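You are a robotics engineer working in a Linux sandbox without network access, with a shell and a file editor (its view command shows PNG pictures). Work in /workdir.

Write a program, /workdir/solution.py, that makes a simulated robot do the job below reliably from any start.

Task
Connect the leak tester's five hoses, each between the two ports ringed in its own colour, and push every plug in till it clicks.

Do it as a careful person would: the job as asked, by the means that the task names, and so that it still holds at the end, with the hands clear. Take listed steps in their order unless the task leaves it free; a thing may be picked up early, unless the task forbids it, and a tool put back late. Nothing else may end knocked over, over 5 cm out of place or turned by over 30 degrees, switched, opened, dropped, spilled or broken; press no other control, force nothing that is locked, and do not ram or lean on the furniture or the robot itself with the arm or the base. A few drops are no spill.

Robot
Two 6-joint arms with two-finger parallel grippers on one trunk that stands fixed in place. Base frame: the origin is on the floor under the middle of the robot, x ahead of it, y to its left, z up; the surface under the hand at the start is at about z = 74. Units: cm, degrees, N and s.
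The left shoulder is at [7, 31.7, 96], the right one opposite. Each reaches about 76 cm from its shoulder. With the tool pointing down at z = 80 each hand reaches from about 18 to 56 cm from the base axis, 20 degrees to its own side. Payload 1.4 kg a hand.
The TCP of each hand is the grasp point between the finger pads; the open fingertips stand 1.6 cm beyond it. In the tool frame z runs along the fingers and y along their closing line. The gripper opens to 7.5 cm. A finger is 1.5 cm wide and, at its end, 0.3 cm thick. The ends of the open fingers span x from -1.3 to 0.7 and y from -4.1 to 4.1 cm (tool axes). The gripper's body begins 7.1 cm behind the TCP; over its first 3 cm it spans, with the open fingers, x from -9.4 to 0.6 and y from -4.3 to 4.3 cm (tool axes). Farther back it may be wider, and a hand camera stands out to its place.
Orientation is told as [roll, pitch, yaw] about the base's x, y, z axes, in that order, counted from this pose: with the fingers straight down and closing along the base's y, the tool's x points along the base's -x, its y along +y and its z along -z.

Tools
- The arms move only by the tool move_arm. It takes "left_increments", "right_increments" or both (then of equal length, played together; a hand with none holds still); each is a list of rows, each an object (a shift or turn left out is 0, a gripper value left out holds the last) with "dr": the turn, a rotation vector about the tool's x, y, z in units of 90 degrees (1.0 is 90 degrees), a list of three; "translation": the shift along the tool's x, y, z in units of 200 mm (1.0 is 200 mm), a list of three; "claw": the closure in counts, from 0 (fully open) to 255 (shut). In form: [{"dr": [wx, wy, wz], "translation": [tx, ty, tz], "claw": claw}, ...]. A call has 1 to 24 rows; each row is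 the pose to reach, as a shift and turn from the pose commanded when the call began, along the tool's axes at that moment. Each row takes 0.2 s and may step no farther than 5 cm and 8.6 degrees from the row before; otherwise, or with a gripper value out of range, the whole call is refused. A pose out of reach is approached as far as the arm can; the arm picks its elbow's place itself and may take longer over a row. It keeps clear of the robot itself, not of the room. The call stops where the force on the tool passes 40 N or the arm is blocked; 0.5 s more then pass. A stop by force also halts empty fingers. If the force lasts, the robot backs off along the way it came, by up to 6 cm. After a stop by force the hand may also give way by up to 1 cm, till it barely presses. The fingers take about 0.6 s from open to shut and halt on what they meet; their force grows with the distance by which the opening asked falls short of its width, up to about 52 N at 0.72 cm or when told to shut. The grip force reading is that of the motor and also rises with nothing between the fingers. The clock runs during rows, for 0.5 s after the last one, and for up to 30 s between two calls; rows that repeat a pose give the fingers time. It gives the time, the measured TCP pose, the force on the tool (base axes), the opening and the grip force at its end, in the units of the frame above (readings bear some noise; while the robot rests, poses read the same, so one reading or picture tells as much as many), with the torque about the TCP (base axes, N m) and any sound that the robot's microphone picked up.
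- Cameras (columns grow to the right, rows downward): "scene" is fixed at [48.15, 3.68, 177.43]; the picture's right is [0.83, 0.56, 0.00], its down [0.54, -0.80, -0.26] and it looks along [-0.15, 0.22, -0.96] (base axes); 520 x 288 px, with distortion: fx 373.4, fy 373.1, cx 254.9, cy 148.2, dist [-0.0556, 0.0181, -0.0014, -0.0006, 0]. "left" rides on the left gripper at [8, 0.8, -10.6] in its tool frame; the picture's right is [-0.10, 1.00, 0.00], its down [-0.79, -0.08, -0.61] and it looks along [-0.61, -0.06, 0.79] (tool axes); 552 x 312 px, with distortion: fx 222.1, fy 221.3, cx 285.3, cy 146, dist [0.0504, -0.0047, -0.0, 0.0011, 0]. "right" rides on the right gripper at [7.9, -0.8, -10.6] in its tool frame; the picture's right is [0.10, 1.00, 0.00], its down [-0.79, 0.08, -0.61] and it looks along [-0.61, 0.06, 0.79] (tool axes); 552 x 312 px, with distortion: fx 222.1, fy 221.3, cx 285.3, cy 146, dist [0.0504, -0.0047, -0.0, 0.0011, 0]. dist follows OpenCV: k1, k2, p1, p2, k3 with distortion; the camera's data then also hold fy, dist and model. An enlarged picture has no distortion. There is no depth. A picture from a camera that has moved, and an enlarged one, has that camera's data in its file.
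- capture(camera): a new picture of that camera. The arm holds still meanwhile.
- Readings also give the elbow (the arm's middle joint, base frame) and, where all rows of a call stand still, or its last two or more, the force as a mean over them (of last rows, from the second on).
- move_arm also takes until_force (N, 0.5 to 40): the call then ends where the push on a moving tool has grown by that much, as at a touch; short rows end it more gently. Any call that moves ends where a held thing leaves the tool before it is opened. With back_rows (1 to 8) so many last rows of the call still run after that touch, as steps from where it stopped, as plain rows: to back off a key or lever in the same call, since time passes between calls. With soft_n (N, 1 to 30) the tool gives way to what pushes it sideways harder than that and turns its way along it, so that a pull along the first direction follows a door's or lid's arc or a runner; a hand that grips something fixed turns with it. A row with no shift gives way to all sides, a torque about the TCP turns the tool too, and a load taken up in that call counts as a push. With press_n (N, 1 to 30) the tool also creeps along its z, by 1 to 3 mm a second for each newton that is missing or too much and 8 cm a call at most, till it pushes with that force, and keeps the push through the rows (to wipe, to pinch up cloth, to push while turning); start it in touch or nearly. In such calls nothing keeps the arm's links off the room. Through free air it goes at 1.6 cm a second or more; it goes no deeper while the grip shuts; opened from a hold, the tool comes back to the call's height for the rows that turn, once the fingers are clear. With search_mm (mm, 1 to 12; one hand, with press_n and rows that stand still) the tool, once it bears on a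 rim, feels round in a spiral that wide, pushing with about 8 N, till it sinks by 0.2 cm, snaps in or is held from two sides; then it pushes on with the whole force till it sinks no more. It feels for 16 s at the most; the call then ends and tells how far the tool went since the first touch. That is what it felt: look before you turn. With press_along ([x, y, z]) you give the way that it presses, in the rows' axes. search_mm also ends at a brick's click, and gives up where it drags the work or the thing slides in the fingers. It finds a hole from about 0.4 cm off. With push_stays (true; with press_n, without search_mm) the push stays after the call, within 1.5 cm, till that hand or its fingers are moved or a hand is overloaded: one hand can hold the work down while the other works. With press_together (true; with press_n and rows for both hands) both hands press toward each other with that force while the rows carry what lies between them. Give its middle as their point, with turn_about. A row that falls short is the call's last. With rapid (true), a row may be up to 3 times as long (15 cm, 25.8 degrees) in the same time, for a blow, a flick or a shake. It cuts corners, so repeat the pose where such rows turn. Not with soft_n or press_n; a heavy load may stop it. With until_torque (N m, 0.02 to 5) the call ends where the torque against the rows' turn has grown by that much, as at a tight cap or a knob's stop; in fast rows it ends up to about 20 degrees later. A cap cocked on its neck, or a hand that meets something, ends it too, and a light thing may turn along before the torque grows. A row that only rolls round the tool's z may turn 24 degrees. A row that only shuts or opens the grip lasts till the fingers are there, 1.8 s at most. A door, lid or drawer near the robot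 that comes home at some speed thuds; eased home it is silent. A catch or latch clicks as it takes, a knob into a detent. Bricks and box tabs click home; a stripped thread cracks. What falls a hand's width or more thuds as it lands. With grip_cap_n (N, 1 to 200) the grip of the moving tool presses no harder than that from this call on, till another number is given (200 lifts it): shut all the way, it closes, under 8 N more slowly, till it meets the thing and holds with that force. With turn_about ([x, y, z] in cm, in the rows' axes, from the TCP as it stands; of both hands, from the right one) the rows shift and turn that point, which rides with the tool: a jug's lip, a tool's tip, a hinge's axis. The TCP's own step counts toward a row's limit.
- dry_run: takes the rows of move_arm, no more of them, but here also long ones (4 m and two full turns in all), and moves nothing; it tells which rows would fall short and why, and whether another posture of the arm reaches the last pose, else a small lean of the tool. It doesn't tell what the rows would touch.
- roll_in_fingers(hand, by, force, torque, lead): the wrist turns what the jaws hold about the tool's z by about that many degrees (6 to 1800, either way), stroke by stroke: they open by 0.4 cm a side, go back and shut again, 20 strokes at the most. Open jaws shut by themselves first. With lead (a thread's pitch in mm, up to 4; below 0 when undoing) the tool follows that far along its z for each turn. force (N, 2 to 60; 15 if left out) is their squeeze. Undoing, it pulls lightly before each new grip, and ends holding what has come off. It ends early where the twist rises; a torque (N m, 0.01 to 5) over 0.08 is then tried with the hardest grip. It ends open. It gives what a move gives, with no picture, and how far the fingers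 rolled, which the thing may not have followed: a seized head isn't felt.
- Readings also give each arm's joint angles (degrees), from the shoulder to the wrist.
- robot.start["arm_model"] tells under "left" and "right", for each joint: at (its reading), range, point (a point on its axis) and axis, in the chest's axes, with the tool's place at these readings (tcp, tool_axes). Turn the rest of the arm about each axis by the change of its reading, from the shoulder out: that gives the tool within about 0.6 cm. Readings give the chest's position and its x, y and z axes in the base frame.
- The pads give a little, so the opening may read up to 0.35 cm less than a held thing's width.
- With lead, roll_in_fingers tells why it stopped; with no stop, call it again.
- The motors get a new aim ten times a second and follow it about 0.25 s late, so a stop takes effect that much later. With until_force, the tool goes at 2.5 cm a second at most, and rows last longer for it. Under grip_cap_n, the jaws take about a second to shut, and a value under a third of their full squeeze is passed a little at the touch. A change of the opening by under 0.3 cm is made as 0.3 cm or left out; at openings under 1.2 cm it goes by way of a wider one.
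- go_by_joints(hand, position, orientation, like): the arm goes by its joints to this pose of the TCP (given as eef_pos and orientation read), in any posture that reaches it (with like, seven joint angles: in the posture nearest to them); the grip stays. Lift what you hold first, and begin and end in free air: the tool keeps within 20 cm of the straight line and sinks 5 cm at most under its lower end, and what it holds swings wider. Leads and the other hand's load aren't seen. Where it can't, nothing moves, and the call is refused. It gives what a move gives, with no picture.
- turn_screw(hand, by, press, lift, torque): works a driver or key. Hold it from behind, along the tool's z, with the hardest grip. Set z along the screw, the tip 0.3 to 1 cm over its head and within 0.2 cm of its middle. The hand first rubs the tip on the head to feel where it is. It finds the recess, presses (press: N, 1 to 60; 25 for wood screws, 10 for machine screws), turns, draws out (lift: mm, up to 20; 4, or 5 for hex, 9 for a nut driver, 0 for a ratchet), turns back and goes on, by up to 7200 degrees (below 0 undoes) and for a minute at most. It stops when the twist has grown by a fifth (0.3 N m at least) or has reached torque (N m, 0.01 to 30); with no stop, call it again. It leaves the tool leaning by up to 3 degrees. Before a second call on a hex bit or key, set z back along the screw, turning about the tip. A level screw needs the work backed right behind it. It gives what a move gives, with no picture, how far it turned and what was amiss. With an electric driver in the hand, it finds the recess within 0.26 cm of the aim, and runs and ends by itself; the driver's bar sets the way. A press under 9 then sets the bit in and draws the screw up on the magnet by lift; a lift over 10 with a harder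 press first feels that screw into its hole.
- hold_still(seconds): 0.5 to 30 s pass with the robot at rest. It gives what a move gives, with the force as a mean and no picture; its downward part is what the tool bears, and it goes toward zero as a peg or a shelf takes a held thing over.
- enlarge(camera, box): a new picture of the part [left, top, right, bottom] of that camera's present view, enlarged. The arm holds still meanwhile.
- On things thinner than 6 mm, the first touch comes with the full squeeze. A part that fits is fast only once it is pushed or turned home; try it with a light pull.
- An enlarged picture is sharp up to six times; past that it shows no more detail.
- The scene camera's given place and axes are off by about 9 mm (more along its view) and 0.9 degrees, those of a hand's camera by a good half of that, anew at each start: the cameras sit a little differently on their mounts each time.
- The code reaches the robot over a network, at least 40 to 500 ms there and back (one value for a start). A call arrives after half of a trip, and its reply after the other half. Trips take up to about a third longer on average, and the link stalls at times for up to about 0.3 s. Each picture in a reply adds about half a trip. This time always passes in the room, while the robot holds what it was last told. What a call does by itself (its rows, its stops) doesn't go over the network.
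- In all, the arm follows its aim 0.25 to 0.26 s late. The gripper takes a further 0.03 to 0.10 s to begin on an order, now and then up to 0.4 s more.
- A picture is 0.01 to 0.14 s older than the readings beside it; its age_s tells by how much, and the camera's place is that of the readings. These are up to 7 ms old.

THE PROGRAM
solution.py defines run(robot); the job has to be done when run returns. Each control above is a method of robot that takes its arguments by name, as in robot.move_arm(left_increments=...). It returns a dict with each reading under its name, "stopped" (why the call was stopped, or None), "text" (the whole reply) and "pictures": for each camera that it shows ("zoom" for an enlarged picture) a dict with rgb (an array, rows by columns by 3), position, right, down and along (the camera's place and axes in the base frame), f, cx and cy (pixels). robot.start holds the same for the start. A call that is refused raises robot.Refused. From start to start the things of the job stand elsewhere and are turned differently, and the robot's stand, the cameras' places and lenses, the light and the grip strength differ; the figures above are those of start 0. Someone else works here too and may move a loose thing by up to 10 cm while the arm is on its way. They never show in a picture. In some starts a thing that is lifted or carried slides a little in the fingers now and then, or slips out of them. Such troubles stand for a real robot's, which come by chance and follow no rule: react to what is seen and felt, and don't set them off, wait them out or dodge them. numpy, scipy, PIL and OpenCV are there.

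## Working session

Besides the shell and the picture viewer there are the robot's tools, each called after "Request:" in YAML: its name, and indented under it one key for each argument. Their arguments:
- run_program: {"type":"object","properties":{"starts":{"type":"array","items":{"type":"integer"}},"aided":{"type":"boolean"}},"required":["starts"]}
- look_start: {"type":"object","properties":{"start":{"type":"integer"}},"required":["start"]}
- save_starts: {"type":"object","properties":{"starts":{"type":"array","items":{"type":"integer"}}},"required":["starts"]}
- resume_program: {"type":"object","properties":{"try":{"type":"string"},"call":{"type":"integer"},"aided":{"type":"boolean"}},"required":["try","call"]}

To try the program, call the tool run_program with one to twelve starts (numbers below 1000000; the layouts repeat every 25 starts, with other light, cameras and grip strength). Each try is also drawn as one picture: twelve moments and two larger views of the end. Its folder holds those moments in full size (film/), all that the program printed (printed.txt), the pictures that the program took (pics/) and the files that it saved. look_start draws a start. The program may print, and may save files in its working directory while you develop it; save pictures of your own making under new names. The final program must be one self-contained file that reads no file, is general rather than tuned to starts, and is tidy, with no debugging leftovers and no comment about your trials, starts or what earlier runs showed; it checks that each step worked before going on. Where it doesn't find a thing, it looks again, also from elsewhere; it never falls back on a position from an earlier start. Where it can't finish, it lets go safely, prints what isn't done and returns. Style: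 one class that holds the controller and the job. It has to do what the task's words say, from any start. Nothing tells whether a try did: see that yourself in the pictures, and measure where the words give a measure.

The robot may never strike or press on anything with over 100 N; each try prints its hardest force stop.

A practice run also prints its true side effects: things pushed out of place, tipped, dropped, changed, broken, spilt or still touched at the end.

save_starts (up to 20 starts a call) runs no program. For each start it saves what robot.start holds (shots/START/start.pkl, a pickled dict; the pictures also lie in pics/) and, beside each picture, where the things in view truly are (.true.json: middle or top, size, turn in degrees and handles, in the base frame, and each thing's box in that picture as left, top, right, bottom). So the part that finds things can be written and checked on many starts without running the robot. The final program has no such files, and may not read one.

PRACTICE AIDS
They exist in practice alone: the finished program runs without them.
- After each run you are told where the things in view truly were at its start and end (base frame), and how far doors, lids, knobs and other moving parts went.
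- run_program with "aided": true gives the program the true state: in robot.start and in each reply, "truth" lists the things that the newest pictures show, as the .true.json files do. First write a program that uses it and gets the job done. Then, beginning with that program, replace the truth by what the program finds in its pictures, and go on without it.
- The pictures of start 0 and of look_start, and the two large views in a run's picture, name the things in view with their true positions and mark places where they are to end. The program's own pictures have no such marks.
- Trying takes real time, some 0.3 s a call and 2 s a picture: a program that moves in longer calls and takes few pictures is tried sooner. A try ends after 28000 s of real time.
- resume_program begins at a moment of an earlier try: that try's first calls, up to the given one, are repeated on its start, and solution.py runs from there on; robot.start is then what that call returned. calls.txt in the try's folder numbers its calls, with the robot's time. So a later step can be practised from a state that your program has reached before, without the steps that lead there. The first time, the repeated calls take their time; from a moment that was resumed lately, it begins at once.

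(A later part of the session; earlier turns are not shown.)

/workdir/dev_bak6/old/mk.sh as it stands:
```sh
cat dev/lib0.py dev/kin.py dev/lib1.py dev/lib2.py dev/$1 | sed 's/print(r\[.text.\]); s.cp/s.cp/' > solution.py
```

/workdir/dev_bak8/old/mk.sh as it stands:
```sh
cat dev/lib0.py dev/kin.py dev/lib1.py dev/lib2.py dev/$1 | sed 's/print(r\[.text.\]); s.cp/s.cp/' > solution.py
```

```bash
cd /workdir; ls dev; wc -l dev/*.py; cat dev/mk.sh; cat dev/parts.py
```

```text
S.sh
core.py
dbg.py
geo.py
job.py
l.py
l.sh
lint.py
load.py
m.py
mk.sh
old
p.py
parts.py
plug.py
raw.sh
s.py
see.py
tr.py
v.py
v.sh
x1.py
x2.py
x3.py
x4.py
x5.py
x6.py
   373 dev/core.py
    43 dev/dbg.py
   128 dev/geo.py
   755 dev/job.py
     8 dev/l.py
    15 dev/lint.py
    19 dev/load.py
    15 dev/m.py
    16 dev/p.py
    64 dev/parts.py
   267 dev/plug.py
    36 dev/s.py
   159 dev/see.py
    12 dev/tr.py
     8 dev/v.py
    27 dev/x1.py
    51 dev/x2.py
    18 dev/x3.py
    13 dev/x4.py
     8 dev/x5.py
    24 dev/x6.py
  2059 total
cd /workdir/dev; cat geo.py parts.py see.py $( [ -f plug.py ] && echo plug.py ) core.py $( [ -f job.py ] && echo job.py ) dbg.py $1 > ../solution.py; python3 -m py_compile ../solution.py


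# ------------------------------------------------------ the things and the hand

COLOURS = ('red', 'yellow', 'green', 'blue', 'white')
MANIFOLD, BLOCKS = 0, 1

# The tester's frame starts at the middle port of the manifold; x runs towards the blocks.
PITCH = 7.
PORTS = {(row, k): np.array([7.5 * row, PITCH * (k - 2), 1. * row]) for row in (MANIFOLD, BLOCKS) for k in range(5)}
RING_RADIUS = 1.61
PORT_HEIGHT = 4.6
CHAMBER_RADIUS, CHAMBER_AXIS, CAP_FACE, ARCH_TOP = 1.4, -2., 20.1, 14.
# Boxes: x from, x to, y from, y to, top.
TESTER_BOXES = np.array([(-3, 20.6, -21.8, 18.2, -3.4), (-2.2, 2.2, -21.8, 17.5, 0)]
                        + [(5.3, 9.7, y - 2.2, y + 2.2, 1) for y in PITCH * np.arange(-2, 3)]
                        + [(9.7, CAP_FACE, y - 1.4, y + 1.4, -.6) for y in PITCH * np.arange(-2, 3)])
TESTER_MIDDLE = np.array([8.8, -1.8, 0])
SHELF_BOX = np.array([(-30, 16., -43.2, 43.2, 86.)])
SHELF_ROOM, BASE_ROOM, LONGEST_SLIDE = 23., 12., 4.4

# Places on a plug are told by their distance from its tip.
SLEEVE_RADIUS, SLEEVE_FRONT, SLEEVE_REAR, NIPPLE_RADIUS = .7, 1.2, 3.9, .38
SLEEVE_MIDDLE = (SLEEVE_FRONT + SLEEVE_REAR) / 2
# Edges of a held plug: place, radius, angle round from the camera, and whether the edge is a rim.
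HELD_EDGES = np.array(
    [(s, NIPPLE_RADIUS, a, 0) for s in np.linspace(.2, .5, 4) for a in (-90, 90)]
    + [(s, .65, a, 0) for s in np.linspace(1.7, 3.6, 6) for a in (-80, 80)]
    + [(s, .87 - .115 * s, a, 0) for s in np.linspace(4.25, 4.55, 4) for a in (-90, 90)]
    + [(s, radius, a, 1) for s, radius, wide, count in ((.125, NIPPLE_RADIUS, 55, 6), (1.22, .655, 70, 11), (3.9, .65, 65, 11), (4.625, .338, 45, 5))
       for a in np.linspace(-wide, wide, count)])
GRIP_PLACE, GRASP_OPENING, SLEEVE_GRIP, DEEP_GRIP = 2.7, 2.6, (1.05, 1.52), 1.205
FLAT_GIVE = .12
UPRIGHT_LEANS = -5., 37.
PAD = np.array([-.3, 0, 1.])
SIGHT = unit([-.36, 0, 1])

TIME_LIMIT, MOST_MISHAPS = 3600, 40
NOMINAL_TABLE = 74.
WHITE_OVER_TABLE = np.array([1, 1.05, 1.17])
JOINT_STIFFNESS = np.array([80., 80, 80, 10, 10, 10])
JOINT_FRICTION = np.array([.28, .6, .38, .18, .32, .3])


def claw_for(opening):
    return int(np.clip(255 * (1 - opening / 7.5), 0, 255))


def hand_points(opening):
    """Points on the fingers, the gripper's body and the camera, in tool axes."""
    points = [(x, side * (opening / 2 + thick), 1.6 - back)
              for back in (0, .7, 1.5, 2.5, 4, 6) for x in (-.9 - .9 * back, -.3 - .4 * back, .4)
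              for thick in (0, .3 + .34 * back) for side in (-1, 1)]
    points += [(x, side * (opening / 2 + thick), -5.3) for x in (-9.4, -7.8) for thick in (0, 1.5, 3) for side in (-1, 1)]
    points += product((-9.4, -6, -3, .6), (-4.3, 0, 4.3), (-7.1, -10.1))
    points += product((6.5, 9.5), (-2, 2), (-9, -12))
    return np.array(points)


def tops(boxes, points, margin):
    """Height of the highest box under each point."""
    x, y = points[:, :1], points[:, 1:2]
    over = (x > boxes[:, 0] - margin) & (x < boxes[:, 1] + margin) & (y > boxes[:, 2] - margin) & (y < boxes[:, 3] + margin)
    return np.where(over, boxes[:, 4], -np.inf).max(1)
```

```bash
cd /workdir; cat dev/core.py
```

```text
class HoseJob:
    """Drives one arm, sees through its camera and does the job."""

    def __init__(self, robot):
        self.robot = robot
        self.reply = robot.start
        self.side = None
        self.tester = self.home = None
        self.ports = {}
        self.table = NOMINAL_TABLE
        self.gains = np.ones(3, np.float32)
        self.seated = set()
        self.heard = set()
        self.held, self.trust, self.off_pad = None, 0, 0.
        self.loose = []
        self.tried = []
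        self.shifted = []
        self.setbacks = self.pivots = 0
        self.expected = None

    # ------------------------------------------------------------- the arm

    def use_arm(self, side):
        self.side = side
        self.arm = make_arm(self.robot.start['arm_model'][side], np.array(self.robot.start['chest position']))
        self.offsets, self.mount = np.zeros(6), np.zeros(6)
        self.sag, self.travel_sense = np.zeros(6), np.zeros(6)
        self.claw = 0
        picture = self.robot.start['pictures'][side]
        self.lens = self.in_tool_axes(picture, self.robot.start)
        self.take_reply(self.reply)
        self.reset_command()

    def read_pose(self, reply):
        angles = reply[self.side + '_orientation']
        return np.array(reply[self.side + '_eef_pos']), Rotation.from_euler('xyz', angles, degrees=True).as_matrix() @ TOOL_DOWN

    def take_reply(self, reply):
        """Keeps a reply's readings: q as read, p and R as they truly are."""
        self.reply = reply
        self.q = inverse(self.arm, *self.read_pose(reply))
        self.p, self.R = forward(self.arm, self.q + self.offsets)[:2]
        self.opening = reply[self.side + '_opening']
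        self.heard.update(word for line in reply.get('text', '').splitlines() if line.startswith('heard')
                          for word in ('snap', 'pop') if word in line)

    def reset_command(self):
        """Makes the commanded pose known again: the arm is sent to where it is."""
        self.command = self.read_pose(self.reply)
        self.sag = np.zeros(6)
        try:
            self.take_reply(self.robot.go_by_joints(
                hand=self.side, position=list(self.reply[self.side + '_eef_pos']),
                orientation=list(self.reply[self.side + '_orientation']), like=list(self.reply[self.side + '_joint angles'])))
        except self.robot.Refused as error:  #dbg
            say('reset refused', error)  #dbg
        except self.robot.Refused:
            pass

    def joints_for(self, p, R):
        return inverse(self.arm, p, R) - self.offsets

    def path(self, start, goal):
        """Joint readings at short steps to a goal: on a straight line where the joints allow it."""
        first, last = forward(self.arm, start)[0], forward(self.arm, goal)[0]
        shares = np.linspace(0, 1, int(max(norm(last - first) / 2, np.abs(goal - start).max() / 5)) + 2)[1:]
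        by_joints = [start + (goal - start) * share for share in shares]
        straight = [inverse(self.arm, first + (last - first) * share, forward(self.arm, q)[1]) for share, q in zip(shares, by_joints)]
        least = min(joint_margin(self.arm, start), joint_margin(self.arm, goal), 3) - .5
        return straight if all(joint_margin(self.arm, q) > least for q in straight) else by_joints

    def drive(self, *goals, step=4., **options):
        """Commands joint readings one after the other and eases to a halt; a stop is an error."""
        path = [inverse(self.arm, *self.command)]
        for goal in goals:
            path += self.path(path[-1], np.clip(goal, *(self.arm.limits + [.5, -.5]).T))
        poses = [forward(self.arm, q)[:2] for q in path]
        spans = [max(norm(b[0] - a[0]) / step, norm(to_vector(a[1].T @ b[1])) / min(7.5, 2 + 2 * step), np.abs(q - before).max() / 8, 1e-6)
                 for a, b, before, q in zip(poses, poses[1:], path, path[1:])]
        along = np.r_[0, np.cumsum(spans)]
        to_go = np.cumsum(np.r_[0, .2, .45, .7, np.ones(int(along[-1]))])
        stations = along[-1] - to_go[to_go < along[-1]][::-1]
        poses = [forward(self.arm, q)[:2] for q in np.transpose([np.interp(stations, along, joint) for joint in np.transpose(path)])]
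        while poses:
            batch, poses = poses[:24], poses[24:]
            rows, self.command = self.rows_to(batch), batch[-1]
            if not self.move(rows, **options):
                return

    def rows_to(self, poses):
        p, R = self.command
        return [dict(dr=list(to_vector(R.T @ b) / 90), translation=list(R.T @ (a - p) / 20), claw=self.claw) for a, b in poses]

    def fell_short(self, reply):
        return any(line.startswith(f'{self.side} hand ') and 'short' in line for line in reply['text'].splitlines())

    def can_press(self, p, R, force):
        """Whether the robot lets the hand come down to a pose and press on with a force."""
        goal, above = self.joints_for(p, R), self.joints_for(p + 10 * UP, R)
        stops = [(self.q + above) / 2, above, goal, goal + self.give_way(goal, -force * UP, p)]
        rows = self.rows_to([forward(self.arm, q)[:2] for q in stops])
        return not self.fell_short(self.robot.dry_run(**{self.side + '_increments': rows}))

    def move(self, rows, **options):
        """Plays rows; tells whether the arm could follow all of them."""
        self.take_reply(self.robot.move_arm(**{self.side + '_increments': rows}, **options))
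        self.trace('move')  #dbg
        reason, short = self.reply['stopped'], self.fell_short(self.reply)
        if reason or short:
            self.reset_command()
        if reason:
            raise RuntimeError(f'the arm stopped: {reason}')
        return not short

    def pause(self, seconds=.5):
        self.take_reply(self.robot.hold_still(seconds=seconds))

    def give_way(self, q, force, point):
        """How far the soft joints give when the tool presses with a force at a point."""
        _, _, axes, points = forward(self.arm, q + self.offsets)
        return np.degrees(np.cross(axes, (point - points) / 100) @ force / JOINT_STIFFNESS)

    def go(self, p, R, via=(), step=4., push=None, **options):
        """One move to a true pose, with the joints' friction, sag and give allowed for.

        push is a force to press with and its point.
        """
        if norm(p - self.p) > 6:
            self.sag = np.zeros(6)
        goal = self.joints_for(p, R)
        stops = [self.joints_for(*pose) for pose in via]
        error = goal - (stops[-1] if stops else self.q)
        self.travel_sense = np.where(np.abs(error) > .12, np.sign(error), .8 * self.travel_sense)
        lead = self.sag + (0 if push is None else self.give_way(goal, *push))
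        self.drive(*[q + lead for q in stops], goal + lead + self.travel_sense * JOINT_FRICTION, step=step, **options)
        say('  . err', self.robot.n, push is not None, *np.r_[goal - self.q, self.travel_sense, self.sag, self.q].round(2))  #dbg
        return goal - self.q

    def settle(self, p, R, tolerance=.15, tries=5, point=PAD, via=(), step=4.):
        """Moves through free air until a point of the tool is where it should be; gives up if it is held back."""
        def miss():
            return self.p + self.R @ point - p - R @ point

        before = np.zeros(3)
        for _ in range(tries):
            error = self.go(p, R, via, step)
            via = ()
            if norm(miss()) > 1.5:
                self.pause()
                error = self.joints_for(p, R) - self.q
            if norm(miss()) < tolerance:
                return True
            if norm(miss()) > 2.5:
                self.reset_command()
            elif norm(miss()) > .4 and norm(miss() - before) < .15 * norm(before):
                say('held back', miss())  #dbg
                break
            else:
                self.sag = self.sag + .55 * error * min(.8 / norm(miss()), 1) * (np.abs(error) > .12)
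            before = miss()
        if norm(miss()) > .5:
            self.sag = np.zeros(6)
        return False

    def set_grip(self, opening, force=200):
        self.claw = claw_for(opening)
        self.move([dict(claw=self.claw)], grip_cap_n=force)

    # ------------------------------------------------------------ the room

    def on_tester(self, local):
        origin, yaw = self.tester
        return origin + np.asarray(local, float) @ turn(UP, yaw).T

    def tester_local(self, points):
        origin, yaw = self.tester
        return (points - origin) @ turn(UP, yaw)

    def port(self, key):
        return self.on_tester(PORTS[key])

    def open_ports(self, colour):
        return [self.ports[row, colour] for row in (BLOCKS, MANIFOLD) if self.ports[row, colour] not in self.seated]

    def unfinished(self):
        return [colour for colour in COLOURS if self.open_ports(colour)]

    def begun(self):
        """Colours of the hoses that have one end seated."""
        return [colour for colour in COLOURS if self.seated and len(self.open_ports(colour)) == 1]

    def own_side(self):
        """The side of the tester that the arm stands on: 1 or -1."""
        return np.sign(self.arm.points[0][1])

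    def lane(self, colour):
        return PORTS[self.ports[BLOCKS, colour]][1]

    def clearance(self, points, margin=.3, hoses=False):
        """Height of each point over the table, the shelf, the tester, its seated plugs and, if asked, their arches."""
        floor = np.maximum(self.table, tops(SHELF_BOX, points, 1.5))
        if self.tester:
            boxes = [(x - .7, x + .7, y - .7, y + .7, z + 4) for x, y, z in (PORTS[key] for key in self.seated)]
            if hoses and self.seated:
                lanes = [PORTS[key][1] for key in self.seated]
                boxes.append((-1, 8.5, min(lanes), max(lanes), ARCH_TOP))
                boxes += [(7.5, 26, self.lane(colour) - 2, self.lane(colour) + 2, ARCH_TOP) for colour in self.begun()]
            floor = np.maximum(floor, self.tester[0][2] + tops(np.array(list(TESTER_BOXES) + boxes), self.tester_local(points), margin))
        return points[:, 2] - floor

    def reachable(self, p, R, margin=3.):
        """Whether the joints allow a pose, with the camera clear of the arm's own base."""
        return (joint_margin(self.arm, self.joints_for(p, R)) > margin
                and norm((p + R @ self.lens.origin - self.arm.points[0])[:2]) > BASE_ROOM)

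    def outward(self, p):
        """Heading from the arm's base to a point."""
        return bearing(p - self.arm.points[0])

    def raised(self, p, R, height):
        """The nearest pose within reach that has the pads at a height or above."""
        pad = p + R @ PAD
        away = level(self.outward(pad))
        for drop, back, lean in sorted(product((0, 3, 6, 10), (0, 3, 6, 10, 15), (0, 10, 20, 30)), key=lambda c: c[0] * 3 + c[1] + c[2] / 4):
            axes = turn(cross(away, UP), lean) @ R
            place = pad + UP * max(height - drop - pad[2], 0) - away * back - axes @ PAD
            if self.reachable(place, axes):
                return place, axes
        return p, R

    def travel(self, p, R, height=None, step=4., tolerance=2.5):
        """Goes up, across and down to a pose; over standing hoses it goes higher."""
        if height is None:
            height = self.table + 11
            if self.begun() or (self.seated and min(self.tester_local(np.array([self.p, p]))[:, 0]) < 18):
                height = self.table + 23
        via = [self.raised(self.p, self.R, height), self.raised(p, R, height)]
        return self.settle(p, R, tolerance, 4, via=via, step=step)

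    # ---------------------------------------------------------- the camera

    def in_tool_axes(self, picture, reply):
        p, R = self.read_pose(reply)
        return SimpleNamespace(rgb=picture['rgb'].astype(np.float32), f=picture['f'], centre=np.array([picture['cx'], picture['cy']]),
                               origin=R.T @ (picture['position'] - p),
                               axes=R.T @ orthonormal([picture['right'], picture['down'], picture['along']]))

    def placed(self, shot, p, R, mount=None):
        """The view of a picture that was taken with the tool at a true pose."""
        mount = self.mount if mount is None else mount
        return SimpleNamespace(rgb=shot.rgb, f=shot.f, centre=shot.centre, shot=shot,
                               origin=p + R @ (shot.origin + mount[:3]), axes=R @ from_vector(mount[3:]) @ shot.axes)

    def look(self, target=None, width=None):
        """A picture without distortion, taken at rest: all of the view, or so many cm of it around a point."""
        size = np.array(self.lens.rgb.shape[1::-1])
        half, middle = size / 2, size / 2
        if target is not None:
            view = self.placed(self.lens, self.p, self.R)
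            depth = (target - view.origin) @ view.axes[:, 2]
            half = half * np.clip(view.f * width / depth / size[0], 1 / 6, 1)
            middle = np.clip(project(view, target), half, size - half)
        box = [int(round(v)) for v in np.r_[middle - half, middle + half]]
        for _ in range(4):
            picture = self.robot.enlarge(camera=self.side, box=box)
            self.seen(picture)  #dbg
            shot = self.in_tool_axes(picture['pictures']['zoom'], self.reply)
            if norm(shot.origin - self.lens.origin) < .4 and norm(to_vector(shot.axes @ self.lens.axes.T)) < .3:
                break
            say('  . drift', shot.origin - self.lens.origin, to_vector(shot.axes @ self.lens.axes.T))  #dbg
            self.pause()
        shot.origin, shot.axes, shot.rgb = self.lens.origin, self.lens.axes, shot.rgb * self.gains
        return self.placed(shot, self.p, self.R)

    def balance(self, view):
        """Sets the white balance by a view that shows mostly the table."""
        white = np.median(view.rgb.reshape(-1, 3), 0) / self.gains * WHITE_OVER_TABLE
        gains = np.float32(white.min() / white)
        view.rgb, self.gains = view.rgb * gains / self.gains, gains

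    def viewpoint(self, target, wishes, room=3.):
        """The first wished pose (heading, tilt, roll, distance) that can show a point above the fingers."""
        for heading, tilt, roll, distance in wishes:
            R = attitude(heading, tilt, roll)
            p = target - R @ (self.lens.origin + distance * SIGHT)
            points = p + hand_points(self.opening) @ R.T
            if self.reachable(p, R) and self.clearance(points, 2, True).min() > room:
                return p, R
        return None

    # ---------------------------------------------------------- the tester

    def rest_pose(self, swung=50):
        """High up, to the arm's own side."""
        heading = swung * np.sign(self.arm.points[0][1])
        R = attitude(heading + 180, -10)
        return np.r_[self.arm.points[0][:2] + 24 * level(heading)[:2], self.table + 30], R

    def search_tester(self, swung):
        """Looks for the tester with this arm's camera, and turns towards any rings on its side."""
        base = self.arm.points[0]
        heading = swung * np.sign(base[1])
        pose = np.r_[base[:2] + 20 * level(heading)[:2], self.table + 23], attitude(heading + 180, 10)
        for shift, tilts in ((0, (10, 20, 30)), (-3, (20, 30, 10)), (2, (0, 10, 20)), (0, ())):
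            self.travel(*pose)
            rings = [ring for ring in find_rings(self.look()) if abs(ring[1][2] - self.table - PORT_HEIGHT) < 5]
            found = fit_tester(rings)
            say('search', self.side, swung, len(rings), found and found[:2])  #dbg
            if found:
                self.tester, self.ports = found[:2], found[2]
                return True
            if len(rings) < 2 or np.mean([place[1] for _, place in rings]) / base[1] < .3:
                break
            middle = np.mean([place for _, place in rings], 0) + [shift, 0, 0]
            pose = self.viewpoint(middle, [(180, t, 0, d) for d in (29, 26, 23, 20) for t in tilts], 9) or pose
        return False

    def find_tester(self):
        """Picks the arm that has the tester in front of it and parks the other."""
        for side in ('left', 'right'):
            self.use_arm(side)
            self.travel(*self.rest_pose(), height=self.table + 28)
        for swung, side in product((0, -25, 25), ('left', 'right')):
            self.use_arm(side)
            if self.search_tester(swung):
                return
            self.travel(*self.rest_pose(), height=self.table + 28)
        raise RuntimeError('the tester was not found')

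    def match_rings(self, rings, within):
        """Pairs seen rings with ports, by colour and by the shift that suits most of them."""
        pairs = [(self.ports[row, colour], place) for colour, place in rings for row in (MANIFOLD, BLOCKS)
                 if (row, colour) in self.ports and abs(place[2] - self.tester[0][2]) < 4]
        shifts = [(place - self.on_tester(PORTS[key]))[:2] for key, place in pairs]
        groups = [[pair for pair, other in zip(pairs, shifts) if norm(other - shift) < 2.5] for shift in shifts if norm(shift) < within]
        return max(groups, key=len, default=[])

    def calibrate(self):
        """Finds the joints' offsets, the camera's true seat and the tester's pose from views of the rings."""
        sightings = []
        wishes = [(180, 15, 0), (180, 35, 0), (150, 20, 22), (110, 20, 0), (110, 0, -20), (150, 5, -20), (180, 0, 0),
                  (210, 5, 20), (250, 0, 20), (250, 20, 0), (210, 20, -22)]
        for heading, tilt, roll in wishes:
            pose = self.viewpoint(self.on_tester([3.75, 0, 0]), [(heading, tilt + more, roll, d) for more in (0, 10, -10) for d in (25, 21)])
            if pose:
                self.settle(*pose, 2.5, 1, via=[self.raised(*pose, self.table + 14)])
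                view = self.look()
                pairs = self.match_rings(find_rings(view), 6)
                say('calib', heading, tilt, roll, len(pairs))  #dbg
                if len(pairs) >= 3:
                    sightings.append((self.q, view.shot, [PORTS[key] for key, _ in pairs], project(view, np.array([p for _, p in pairs]))))
        if len(sightings) < 4:
            raise RuntimeError('too few views of the rings to calibrate the arm')
        origin = np.r_[self.tester[0][:2], self.table + PORT_HEIGHT]
        spread = np.array([.01, .6, .6, 2, 2, 2] + [.45, .25, .8] + [.5] * 3 + [9, 9, .3, 9])

        def misses(x):
            values, found = x * spread, [x]
            for q, shot, ports, pixels in sightings:
                view = self.placed(shot, *forward(self.arm, q + values[:6])[:2], values[6:12])
                places = origin + values[12:15] + np.array(ports) @ turn(UP, self.tester[1] + values[15]).T
                found.append((project(view, places) - pixels).ravel() / (.008 * shot.f))
            return np.concatenate(found)

        fit = least_squares(misses, np.zeros(16), loss='soft_l1', f_scale=2)
        values = fit.x * spread
        self.offsets, self.mount = values[:6], values[6:12]
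        self.tester = origin + values[12:15], self.tester[1] + values[15]
        self.table = self.tester[0][2] - PORT_HEIGHT
        self.p, self.R = forward(self.arm, self.q + self.offsets)[:2]
        say('calibrated', values[:12], self.tester, 'rms', np.std(fit.fun[16:]))  #dbg
```

```bash
cd /workdir; sed -n 1,400p dev/job.py
```

```text
    def port_views(self):
        """Views of the ports, one after the other."""
        middle = self.on_tester([3.75, 0, 0])
        for heading, roll in ((180, 0), (150, 15), (210, -15), (110, 0), (250, 0)):
            pose = self.viewpoint(middle, [(heading, t, roll, d) for d in (27, 31, 35, 39) for t in (20, 10, 0, -10)], 2)
            if pose:
                self.travel(*pose)
                view = self.look(middle, 50)
                self.keep('tester', view)  #dbg
                yield view

    def check_tester(self):
        """Follows the tester if it has moved, and notes the colours of its ports."""
        for view in self.port_views():
            rings = find_rings(view)
            pairs = self.match_rings(rings, 13)
            if len(pairs) >= min(2, len(PORTS) - len(self.seated) - 1):
                self.follow([(key, on_plane(view, project(view, place), self.port(key)[2])) for key, place in pairs], .4)
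                self.name_ports(view, rings)
                if len(self.ports) == len(PORTS):
                    return
        if len(self.ports) < len(PORTS):
            raise RuntimeError('the ports are not in sight')

    def name_ports(self, view, rings):
        """Notes the colour of each port that has none yet, from as much of its ring as shows."""
        for key, colour in product(PORTS, COLOURS):
            if key in self.ports.values() or (key[0], colour) in self.ports:
                continue
            pixels = project(view, circle(self.port(key), .75 * RING_RADIUS))
            whole = any(name == colour and norm((place - self.port(key))[:2]) < 2 for name, place in rings)
            if whole or (colour != 'white' and np.mean(sample(likeness(view, colour), pixels) * in_frame(view, pixels) > .5) > .3):
                self.ports[key[0], colour] = key
        for row in (MANIFOLD, BLOCKS):
            colours = [colour for colour in COLOURS if (row, colour) not in self.ports]
            if len(colours) == 1:
                self.ports[row, colours[0]] = next(key for key in PORTS if key[0] == row and key not in self.ports.values())

    def follow(self, seen, least):
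        """Moves the tester's known pose to suit ports seen elsewhere, if they are off by more than the least."""
        if max((norm(place - self.port(key)) for key, place in seen), default=0) < least:
            return
        origin, yaw = self.tester

        def misses(x):
            gaps = [(origin + turn(UP, yaw + x[2]) @ PORTS[key] - place)[:2] + x[:2] for key, place in seen]
            return np.r_[np.ravel(gaps) / .1, x[2] / 3]

        x = least_squares(misses, np.zeros(3)).x
        say('follow', x, len(seen))  #dbg
        self.tester = origin + np.r_[x[:2], 0], yaw + x[2]

    def shortfall(self):
        """How far each end of the manifold should move out for the hand to pass the robot's shelf."""
        wished = min(SHELF_ROOM, self.home[0] - TESTER_MIDDLE[0] + LONGEST_SLIDE)
        ports = [self.port((MANIFOLD, k)) for k in range(5)]
        needs = [max(wished - x, 0) * (abs(y) < SHELF_BOX[0, 3] + 4) for x, y, _ in ports]
        return np.array([max(needs[:2]), max(needs[3:])])

    def make_room(self):
        """Slides the tester out by a few cm where the shelf is in the hand's way."""
        for stroke in range(6):
            needs, spare = self.shortfall(), LONGEST_SLIDE - norm(self.on_tester(TESTER_MIDDLE) - self.home)
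            say('room', needs, spare, self.tester)  #dbg
            if needs.max() < (.5 if stroke else 1.25) or spare < .4:
                return
            if not stroke:
                self.clear_band(TESTER_BOXES[0, 1] + min(needs.max(), spare + 1) + 1.2)
            self.pull_tester(4 * int(np.argmax(needs)), min(needs.max() - .2 * needs.min(), 1.5 * spare))
            self.check_tester()

    def clear_band(self, edge):
        """Lays the hoses that lie between the tester and an edge in front of it farther out."""
        band = self.on_tester([(x, y, .4 - PORT_HEIGHT) for x in np.arange(21.6, edge, .2) for y in np.arange(-23, 20, .2)])
        for _ in range(5):
            view = self.overlook(self.on_tester([27, 0, -4]), True)
            if not view:
                return
            pixels = project(view, band)
            areas = {colour: .04 * np.sum((sample(likeness(view, colour), pixels) > .5) * in_frame(view, pixels)) - 3 * (colour == 'white')
                     for colour in COLOURS if self.shifted.count(colour) < 2}
            say('band', round(edge, 1), {c: round(float(a), 1) for c, a in areas.items()})  #dbg
            colour = max(areas, key=areas.get, default=None)
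            if not colour or areas[colour] < 1.5:
                return
            self.shifted.append(colour)
            _, middle, axis = self.look_closely(*self.survey([colour]))
            self.pick(colour, middle, axis, self.any_grasp(colour, middle, axis))
            self.lay_out(edge + 2)

    def pull_tester(self, k, distance):
        """Takes one end of the tester by its block and draws it up and outwards, so that it slides."""
        out = level(self.tester[1])
        R = attitude(self.tester[1] + 180, 28)
        p = self.port((BLOCKS, k)) - 1.2 * UP - R @ PAD
        self.set_grip(5.6)
        self.travel(p - 4 * R[:, 2], R, self.table + 14, tolerance=.3)
        self.settle(p, R, .3, 2, step=1.5)
        self.set_grip(0)
        if self.opening > 3.8:
            start, force, moved = self.p, 18, 0.
            while force < 36 and moved < distance:
                self.go(start + out * min(moved + .6, distance), R, step=3, push=(force * unit(out + UP), p + R @ PAD))
                before, moved = moved, (self.p - start) @ out - .02 * force
                force += 3 if moved < before + .5 else 0
                say('pull', force, self.p - start)  #dbg
                if self.p[2] > start[2] + 1.5:
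                    break
            self.go(start + out * max(moved, 0), R, step=3)
        self.side_view(self.p, 90)  #dbg
        self.set_grip(5.6)
        self.go(self.p - 5 * R[:, 2], R, step=2.5)

    # -------------------------------------------------------- finding a plug

    def overlook(self, target, bare):
        """A view of the table around a place, if the arm can get one; a view of bare table also sets the white balance."""
        pose = self.viewpoint(target, [(self.outward(target) + 180, t, 0, d) for t in (-5, -15, -25, -35) for d in (38, 44, 50)])
        if not pose:
            return None
        self.travel(*pose)
        view = self.look(target, 54)
        if bare:
            self.balance(view)
        self.keep('survey', view)  #dbg
        return view

    def plugs_in(self, view, colour):
        """Score, sleeve middle and tip direction of the loose plugs that a view shows whole."""
        return [(score, middle, axis)
                for score, middle, axis in spot_plugs(view, colour, self.table, (0, 20, 40) if colour in self.begun() else (0,))
                if self.in_work_area(middle) and in_frame(view, project(view, middle + np.outer((-4, 3), axis))).all()]

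    def survey(self, colours):
        """Looks over the table until it shows a plug that can be taken; gives the handiest one seen."""
        found, self.loose = [], []
        for k, (x, y) in enumerate(((29, 0), (32, 26), (32, -26), (45, 12), (45, -12), (12, 30), (12, -30))):
            view = self.overlook(self.on_tester([x, y * self.own_side(), -4]), k == 0)
            for colour in self.unfinished() if view else ():
                plugs = self.plugs_in(view, colour)
                self.loose += [middle for _, middle, _ in plugs]
                found += [(self.effort(colour, *plug), colour, *plug[1:]) for plug in plugs if colour in colours]
            if found and min(plug[0] for plug in found) < 15 + 3 * k:
                break
        if not found:
            self.setbacks += 2
            raise RuntimeError(f'no loose plug in sight: {", ".join(colours)}')
        return min(found, key=lambda plug: plug[0])[1:]

    def effort(self, colour, score, middle, axis):
        """How unhandy a spotted plug is: hard to grasp, far off, doubtful or tried before."""
        sense = self.sense(colour)
        grasp = self.plan_grasp(middle, axis, sense)
        cost = grasp.cost if grasp else 14 if self.plan_grasp(middle, axis, sense, True) else 24
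        cost += norm((middle - self.arm.points[0])[:2]) / 10 + 30 * max(1.15 - score, 0)
        cost += 4 * sum(norm(middle - place) < 3 for place in self.tried)
        say('spotted', colour, round(score, 2), self.tester_local(middle), axis, round(cost, 1))  #dbg
        return cost

    def in_work_area(self, place):
        x, y, _ = self.tester_local(place)
        on_tester = tops(TESTER_BOXES, np.array([[x, y]]), -2)[0] > -PORT_HEIGHT
        return -5 < x < 52 and abs(y) < 43 and not on_tester

    def is_free(self, place):
        """Whether a place lies outside the tester."""
        local = self.tester_local(place)
        return local[2] > tops(TESTER_BOXES, local[None], 0)[0]

    def side_pose(self, target, axis, side):
        """A pose that shows a plug broadside, from the left, the right or (side 0) between."""
        heading = self.outward(target) + 180
        options = []
        for swung, tilt, roll in product((0, 35, -35, 70, -70, 100, -100), range(-40, 11, 10), (0, 12, -12, 24, -24, 36, -36)):
            sight = attitude(heading + swung, tilt, roll) @ SIGHT
            aside = sight @ level(heading + 90)
            faults = (.38 - side * aside if side else abs(aside) - .15, abs(sight @ axis) - .55, sight[2] + .6)
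            cost = abs(swung) / 12 + abs(roll) / 12 + abs(tilt - 10) / 10 + 60 * np.maximum(faults, 0).sum()
            options += [(cost + distance * .7, (heading + swung, tilt, roll, distance)) for distance in (22, 26, 31, 37)]
        return self.viewpoint(target, [wish for _, wish in sorted(options)], 4)

    def measure_plug(self, colour, guess, axis):
        """Sleeve middle and tip direction of a plug near a guess, from views from its two sides."""
        views = []
        for side in (1, -1, 0):
            pose = self.side_pose(guess, axis, side)
            if not pose:
                continue
            if views and not self.begun():
                self.settle(*pose, 2.5, 2)
            else:
                self.travel(*pose)
            views.append(self.look(guess, 28))
            self.keep('close', views[-1], colour=colour, guess=guess)  #dbg
            plug = match_plug(views, colour, guess, self.table, self.is_free)
            if plug:
                say('measured', colour, self.tester_local(plug[0]), plug[1])  #dbg
                return plug
        return None

    def look_closely(self, colour, guess, axis):
        """Colour, sleeve middle and tip direction of a plug that was spotted from afar."""
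        plug = self.measure_plug(colour, guess, axis)
        if not plug:
            self.tried += [guess] * 3
            raise RuntimeError(f'the {colour} plug was lost from sight')
        return colour, *plug

    # --------------------------------------------------------- taking a plug

    def sense(self, colour):
        """A first plug is taken with its hose away from the camera, a second with its hose towards it."""
        return -1 if colour in self.begun() else 1

    def plan_grasp(self, middle, axis, sense, rough=False):
        """The best way to take a plug by its sleeve, with its tip towards the camera (sense 1) or away from it.

        A rough grasp serves only to move it. Where the hose rises towards the camera, the hand is set askew.
        """
        options = []
        for tilt, roll in product(range(-35, 26, 5), range(-55, 56, 5) if rough else range(-25, 26, 5)):
            R = turn(axis, roll) @ attitude(bearing(sense * axis), tilt)
            angle = lean(axis @ R)
            skew = -20 * np.sign(self.lens.origin[1]) * (-47 < angle < 0)
            if rough:
                cost = abs(roll) / 5 + abs(tilt) / 10
            elif -68 < angle < 81:
                cost = abs(roll) / 4 + (max(angle - 65, 0) / 4 if sense > 0 else 1 + abs(angle + 52) / 8 + abs(skew) / 10)
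            else:
                continue
            options.append(SimpleNamespace(cost=cost, R=turn(UP, skew) @ R, sense=sense, opening=GRASP_OPENING + abs(skew) / 40))
        for grasp in sorted(options, key=lambda option: option.cost):
            R = grasp.R
            p = middle - axis * (GRIP_PLACE - SLEEVE_MIDDLE - .35 * (axis[2] < -.3)) - R @ PAD
            grasp.lift = max(self.table - (p + hand_points(2 * SLEEVE_RADIUS) @ R.T)[:, 2].min(), 0)
            grasp.p = p + UP * grasp.lift
            if grasp.lift > (.6 if rough else .27) or not self.reachable(grasp.p, R, 5) or not self.reachable(p - 4 * R[:, 2], R, 0):
                continue
            points = grasp.p + hand_points(grasp.opening) @ R.T
            if (self.clearance(points, .5) > np.minimum(points[:, 2] - self.table, .4) - .01).all():
                return grasp
        return None

    def any_grasp(self, colour, middle, axis):
        """A rough grasp; for a loose hose it may be the wrong way round."""
        sense = self.sense(colour)
        grasp = self.plan_grasp(middle, axis, sense, True) or sense > 0 and self.plan_grasp(middle, axis, -1, True)
        if not grasp:
            self.tried += [middle] * 2
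            self.setbacks += 2
            raise RuntimeError(f'the {colour} plug is out of reach')
        return grasp

    def pick(self, colour, middle, axis, grasp):
        """Takes a plug, after one more look at it from just above."""
        p, R = grasp.p, grasp.R
        self.tried.append(middle)
        if self.begun():
            self.expected = colour, middle, axis
        self.claw = claw_for(grasp.opening)
        self.travel(p - 4 * R[:, 2], R, tolerance=.8)
        view = self.look(middle, 14)
        self.keep('hover', view, colour=colour, middle=middle, axis=axis)  #dbg
        shifts = np.array([(x, y, 0) for x in np.arange(-1.2, 1.3, .15) for y in np.arange(-1.2, 1.3, .15)])
        scores = score_plugs(view, likeness(view, colour), middle + shifts, np.tile(axis, (len(shifts), 1)))
        shift = shifts[np.argmax(scores)]
        say('hover', scores.max().round(2), shift, 'cost', grasp.cost, 'lift', grasp.lift)  #dbg
        if scores.max() < .6 or np.abs(shift).max() > 1.1:
            raise RuntimeError(f'the {colour} plug has moved')
        if axis[2] > -.3:
            shift = (refine_plug([view], colour, middle + shift, axis, self.table)[0] - middle) * [1, 1, 0]
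        else:
            shift = R[:, 1] * (shift @ R[:, 1])
        p = p + shift
        self.settle(p - 1.5 * R[:, 2], R, .25, 3, step=2)
        if grasp.lift > 0:
            self.go(p - .4 * UP, R, step=1)
        else:
            self.settle(p, R, .25, 3, step=1)
        say('grasp at', (self.p - p) @ R, 'dz', (self.p - p)[2], 'shift', shift)  #dbg
        if (self.p - p) @ R[:, 2] < -.65:
            raise RuntimeError(f'something keeps the hand off the {colour} plug')
        if axis[2] < -.3: self.side_view(middle, 30)  #dbg
        self.close_on(colour, axis, (middle + shift + axis * SLEEVE_MIDDLE - self.p - self.R @ PAD) @ axis)

    def close_on(self, colour, axis, length):
        """Shuts the fingers on a sleeve; on a plug that its hose would shove away, briskly."""
        self.set_grip(0, 200 if axis[2] < -.3 else 10)
        self.side_view(self.p, 30)  #dbg
        if not SLEEVE_GRIP[0] < self.opening < SLEEVE_GRIP[1]:
            raise RuntimeError(f'the {colour} plug was missed')
        self.assume(lean(axis @ self.R), length, .2)
        self.set_grip(0)
        self.check_hold()
        say('picked', self.opening, self.held[0], round(lean(self.held[1])))  #dbg

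    def crowding(self, place):
        """How near a place is to the other plugs that were seen on the table."""
        return sum(max(7 - norm((place - other)[:2]), 0) for other in self.loose if norm(other - self.tried[-1]) > 3)

    def better_place(self, colour, middle, axis, sense):
        """A free place near a plug, in front of the tester, and a good grasp for it there."""
        options = []
        for x, y, heading in product((26, 28), range(-30, 31, 3), (-110, -90, -70, 0, 70, 90, 110)):
            place, way = self.on_tester([x, y, SLEEVE_RADIUS - PORT_HEIGHT]), level(self.tester[1] + heading)
            taut = max(abs(y - self.lane(colour)) - 10, 0) * (colour in self.begun())
            effort = norm(place - middle) / 4 + abs(swing(UP, axis, way)) / 15 + max(-(place - middle) @ way, 0) / 3 + taut
            options.append((effort + self.crowding(place) + max(norm((place - self.arm.points[0])[:2]) - 50, 0), place, way))
        trials = [(effort, place, way, self.plan_grasp(place, way, sense))
                  for effort, place, way in sorted(options, key=lambda option: option[0])[:24]]
        trials = [trial for trial in trials if trial[3]]
        if not trials:
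            raise RuntimeError(f'there is no better place for the {colour} plug')
        return min(trials, key=lambda trial: trial[0] + trial[3].cost)[1:]

    def regrip(self, colour, place, way, grasp):
        """Brings the held plug to a place on the table and there presses it home into a light grip."""
        via = [(self.p - 2 * self.R[:, 2] + UP, self.R), self.raised(grasp.p, grasp.R, self.table + 4)]
        self.settle(grasp.p + 1.6 * UP, grasp.R, .4, 2, via=via, step=2.5)
        self.check_hold()
        self.set_grip(0, 2)
        self.go(grasp.p, grasp.R, step=1, push=(-6 * UP, place))
        say('regrip', self.p - grasp.p, self.tester_local(place), way)  #dbg
        self.go(self.p, grasp.R)
        self.close_on(colour, way, GRIP_PLACE)

    def check_hold(self):
        if self.opening < SLEEVE_GRIP[0]:
            raise RuntimeError('the plug has left the fingers')

    def release(self, rise=6.):
        self.set_grip(GRASP_OPENING)
        self.held = None
        self.go(*self.raised(self.p, self.R, (self.p + self.R @ PAD)[2] + rise), step=2.5)

    def take(self, colour, middle, axis):
        """Gets a plug into a firm grip, the right way round; tells whether it did, or only laid its hose out anew."""
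        sense = self.sense(colour)
        good = self.plan_grasp(middle, axis, sense)
        grasp = good or self.any_grasp(colour, middle, axis)
        self.pick(colour, middle, axis, grasp)
        if grasp.sense != sense:
            self.lay_out()
        elif not good or self.opening < DEEP_GRIP:
            self.regrip(colour, *self.better_place(colour, middle, axis, sense))
        return grasp.sense == sense

    def lay_out(self, edge=26.):
        """Lets a loose hose hang, trails it along the front of the tester, beyond an edge, and lets go."""
        way = self.tester[1] + 95 * self.own_side()
        R = attitude(way + 180 * (lean(self.held[1]) < 0), 0)
        places = [self.on_tester([edge + x, y * self.own_side(), 2.5 - PORT_HEIGHT]) - R @ PAD for x in (3, 6, 0) for y in (14, 20, 8, 26, 2)]
        place = min(places, key=lambda place: self.crowding(place) + 50 * (not self.reachable(place, R)))
        behind = place - 16 * level(way)
        turned = min((attitude(self.outward(behind) + 180 + swung, 0) for swung in range(-105, 106, 15)), key=lambda axes: norm(to_vector(axes.T @ R)))
        via = [self.raised(self.p, self.R, self.table + 8), self.raised(self.p, self.R, self.table + 24),
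               self.raised(behind, turned, self.table + 24)]
        self.settle(place, R, 1, 2, via=via, step=3)
        self.side_view(self.p, 120)  #dbg
        say('laid out', self.tester_local(self.p))  #dbg
        self.release()

    # ------------------------------------------------------ standing a plug up

    def hang_out(self, lane):
        """Lifts a loose hose until it hangs, and turns it to trail away from the tester."""
        R = attitude(self.tester[1] + 180, -20)
        above = self.raised(self.on_tester([CAP_FACE + 5, lane, 0]), R, self.table + 26)
        self.go(*above, via=[self.raised(self.p, self.R, self.table + 8), self.raised(self.p, self.R, self.table + 24)])
        self.side_view(self.p - UP * 12, 90)  #dbg

    def measure_hold(self, colour, over_port=False):
        """Finds how the plug sits in the fingers, unless it was seen far better before; gives the view.

        The things behind a plug that is over its port can mislead, so a new lean has to show clearly there.
        """
        self.check_hold()
        view = self.look(self.p + self.R @ (self.held[0] - .5 * self.held[1]), 18)
        tool = self.placed(view.shot, np.zeros(3), np.eye(3))
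        self.keep('held', view, colour=colour, held=self.held, tool=(tool.origin, tool.axes))  #dbg
        merit, tip, axis = fit_held(tool, colour, lean(self.held[1]), self.off_pad)
        self.trust = max(self.trust - .15, 0)
        surprise = over_port and abs(lean(axis) - lean(self.held[1])) > 6
        if merit > max(self.trust, 1.45 if surprise else 1.05 if colour == 'white' else 1.3):
            self.held, self.trust = (tip, axis), merit
        return view

    def assume(self, angle, length=None, off_pad=0.):
        """Takes the plug to sit at a lean, until it is seen."""
        if length is None:
            length = np.clip((self.held[0] - PAD) @ self.held[1], 2, 3.6)
        axis = turn((0, 1, 0), angle) @ UP
        self.held, self.trust, self.off_pad = (PAD + length * axis - [off_pad, 0, 0], axis), 0, off_pad

    def pivot(self, face, heading, sense, end):
        """Turns the plug in a light grip: its tip rests on a face while the hand swings up to an end slant, then tilts.

        The face is a cap on the camera's side (sense 1), where the fingertips end the stroke,
        or a chamber's flank on the other side (sense -1).
```

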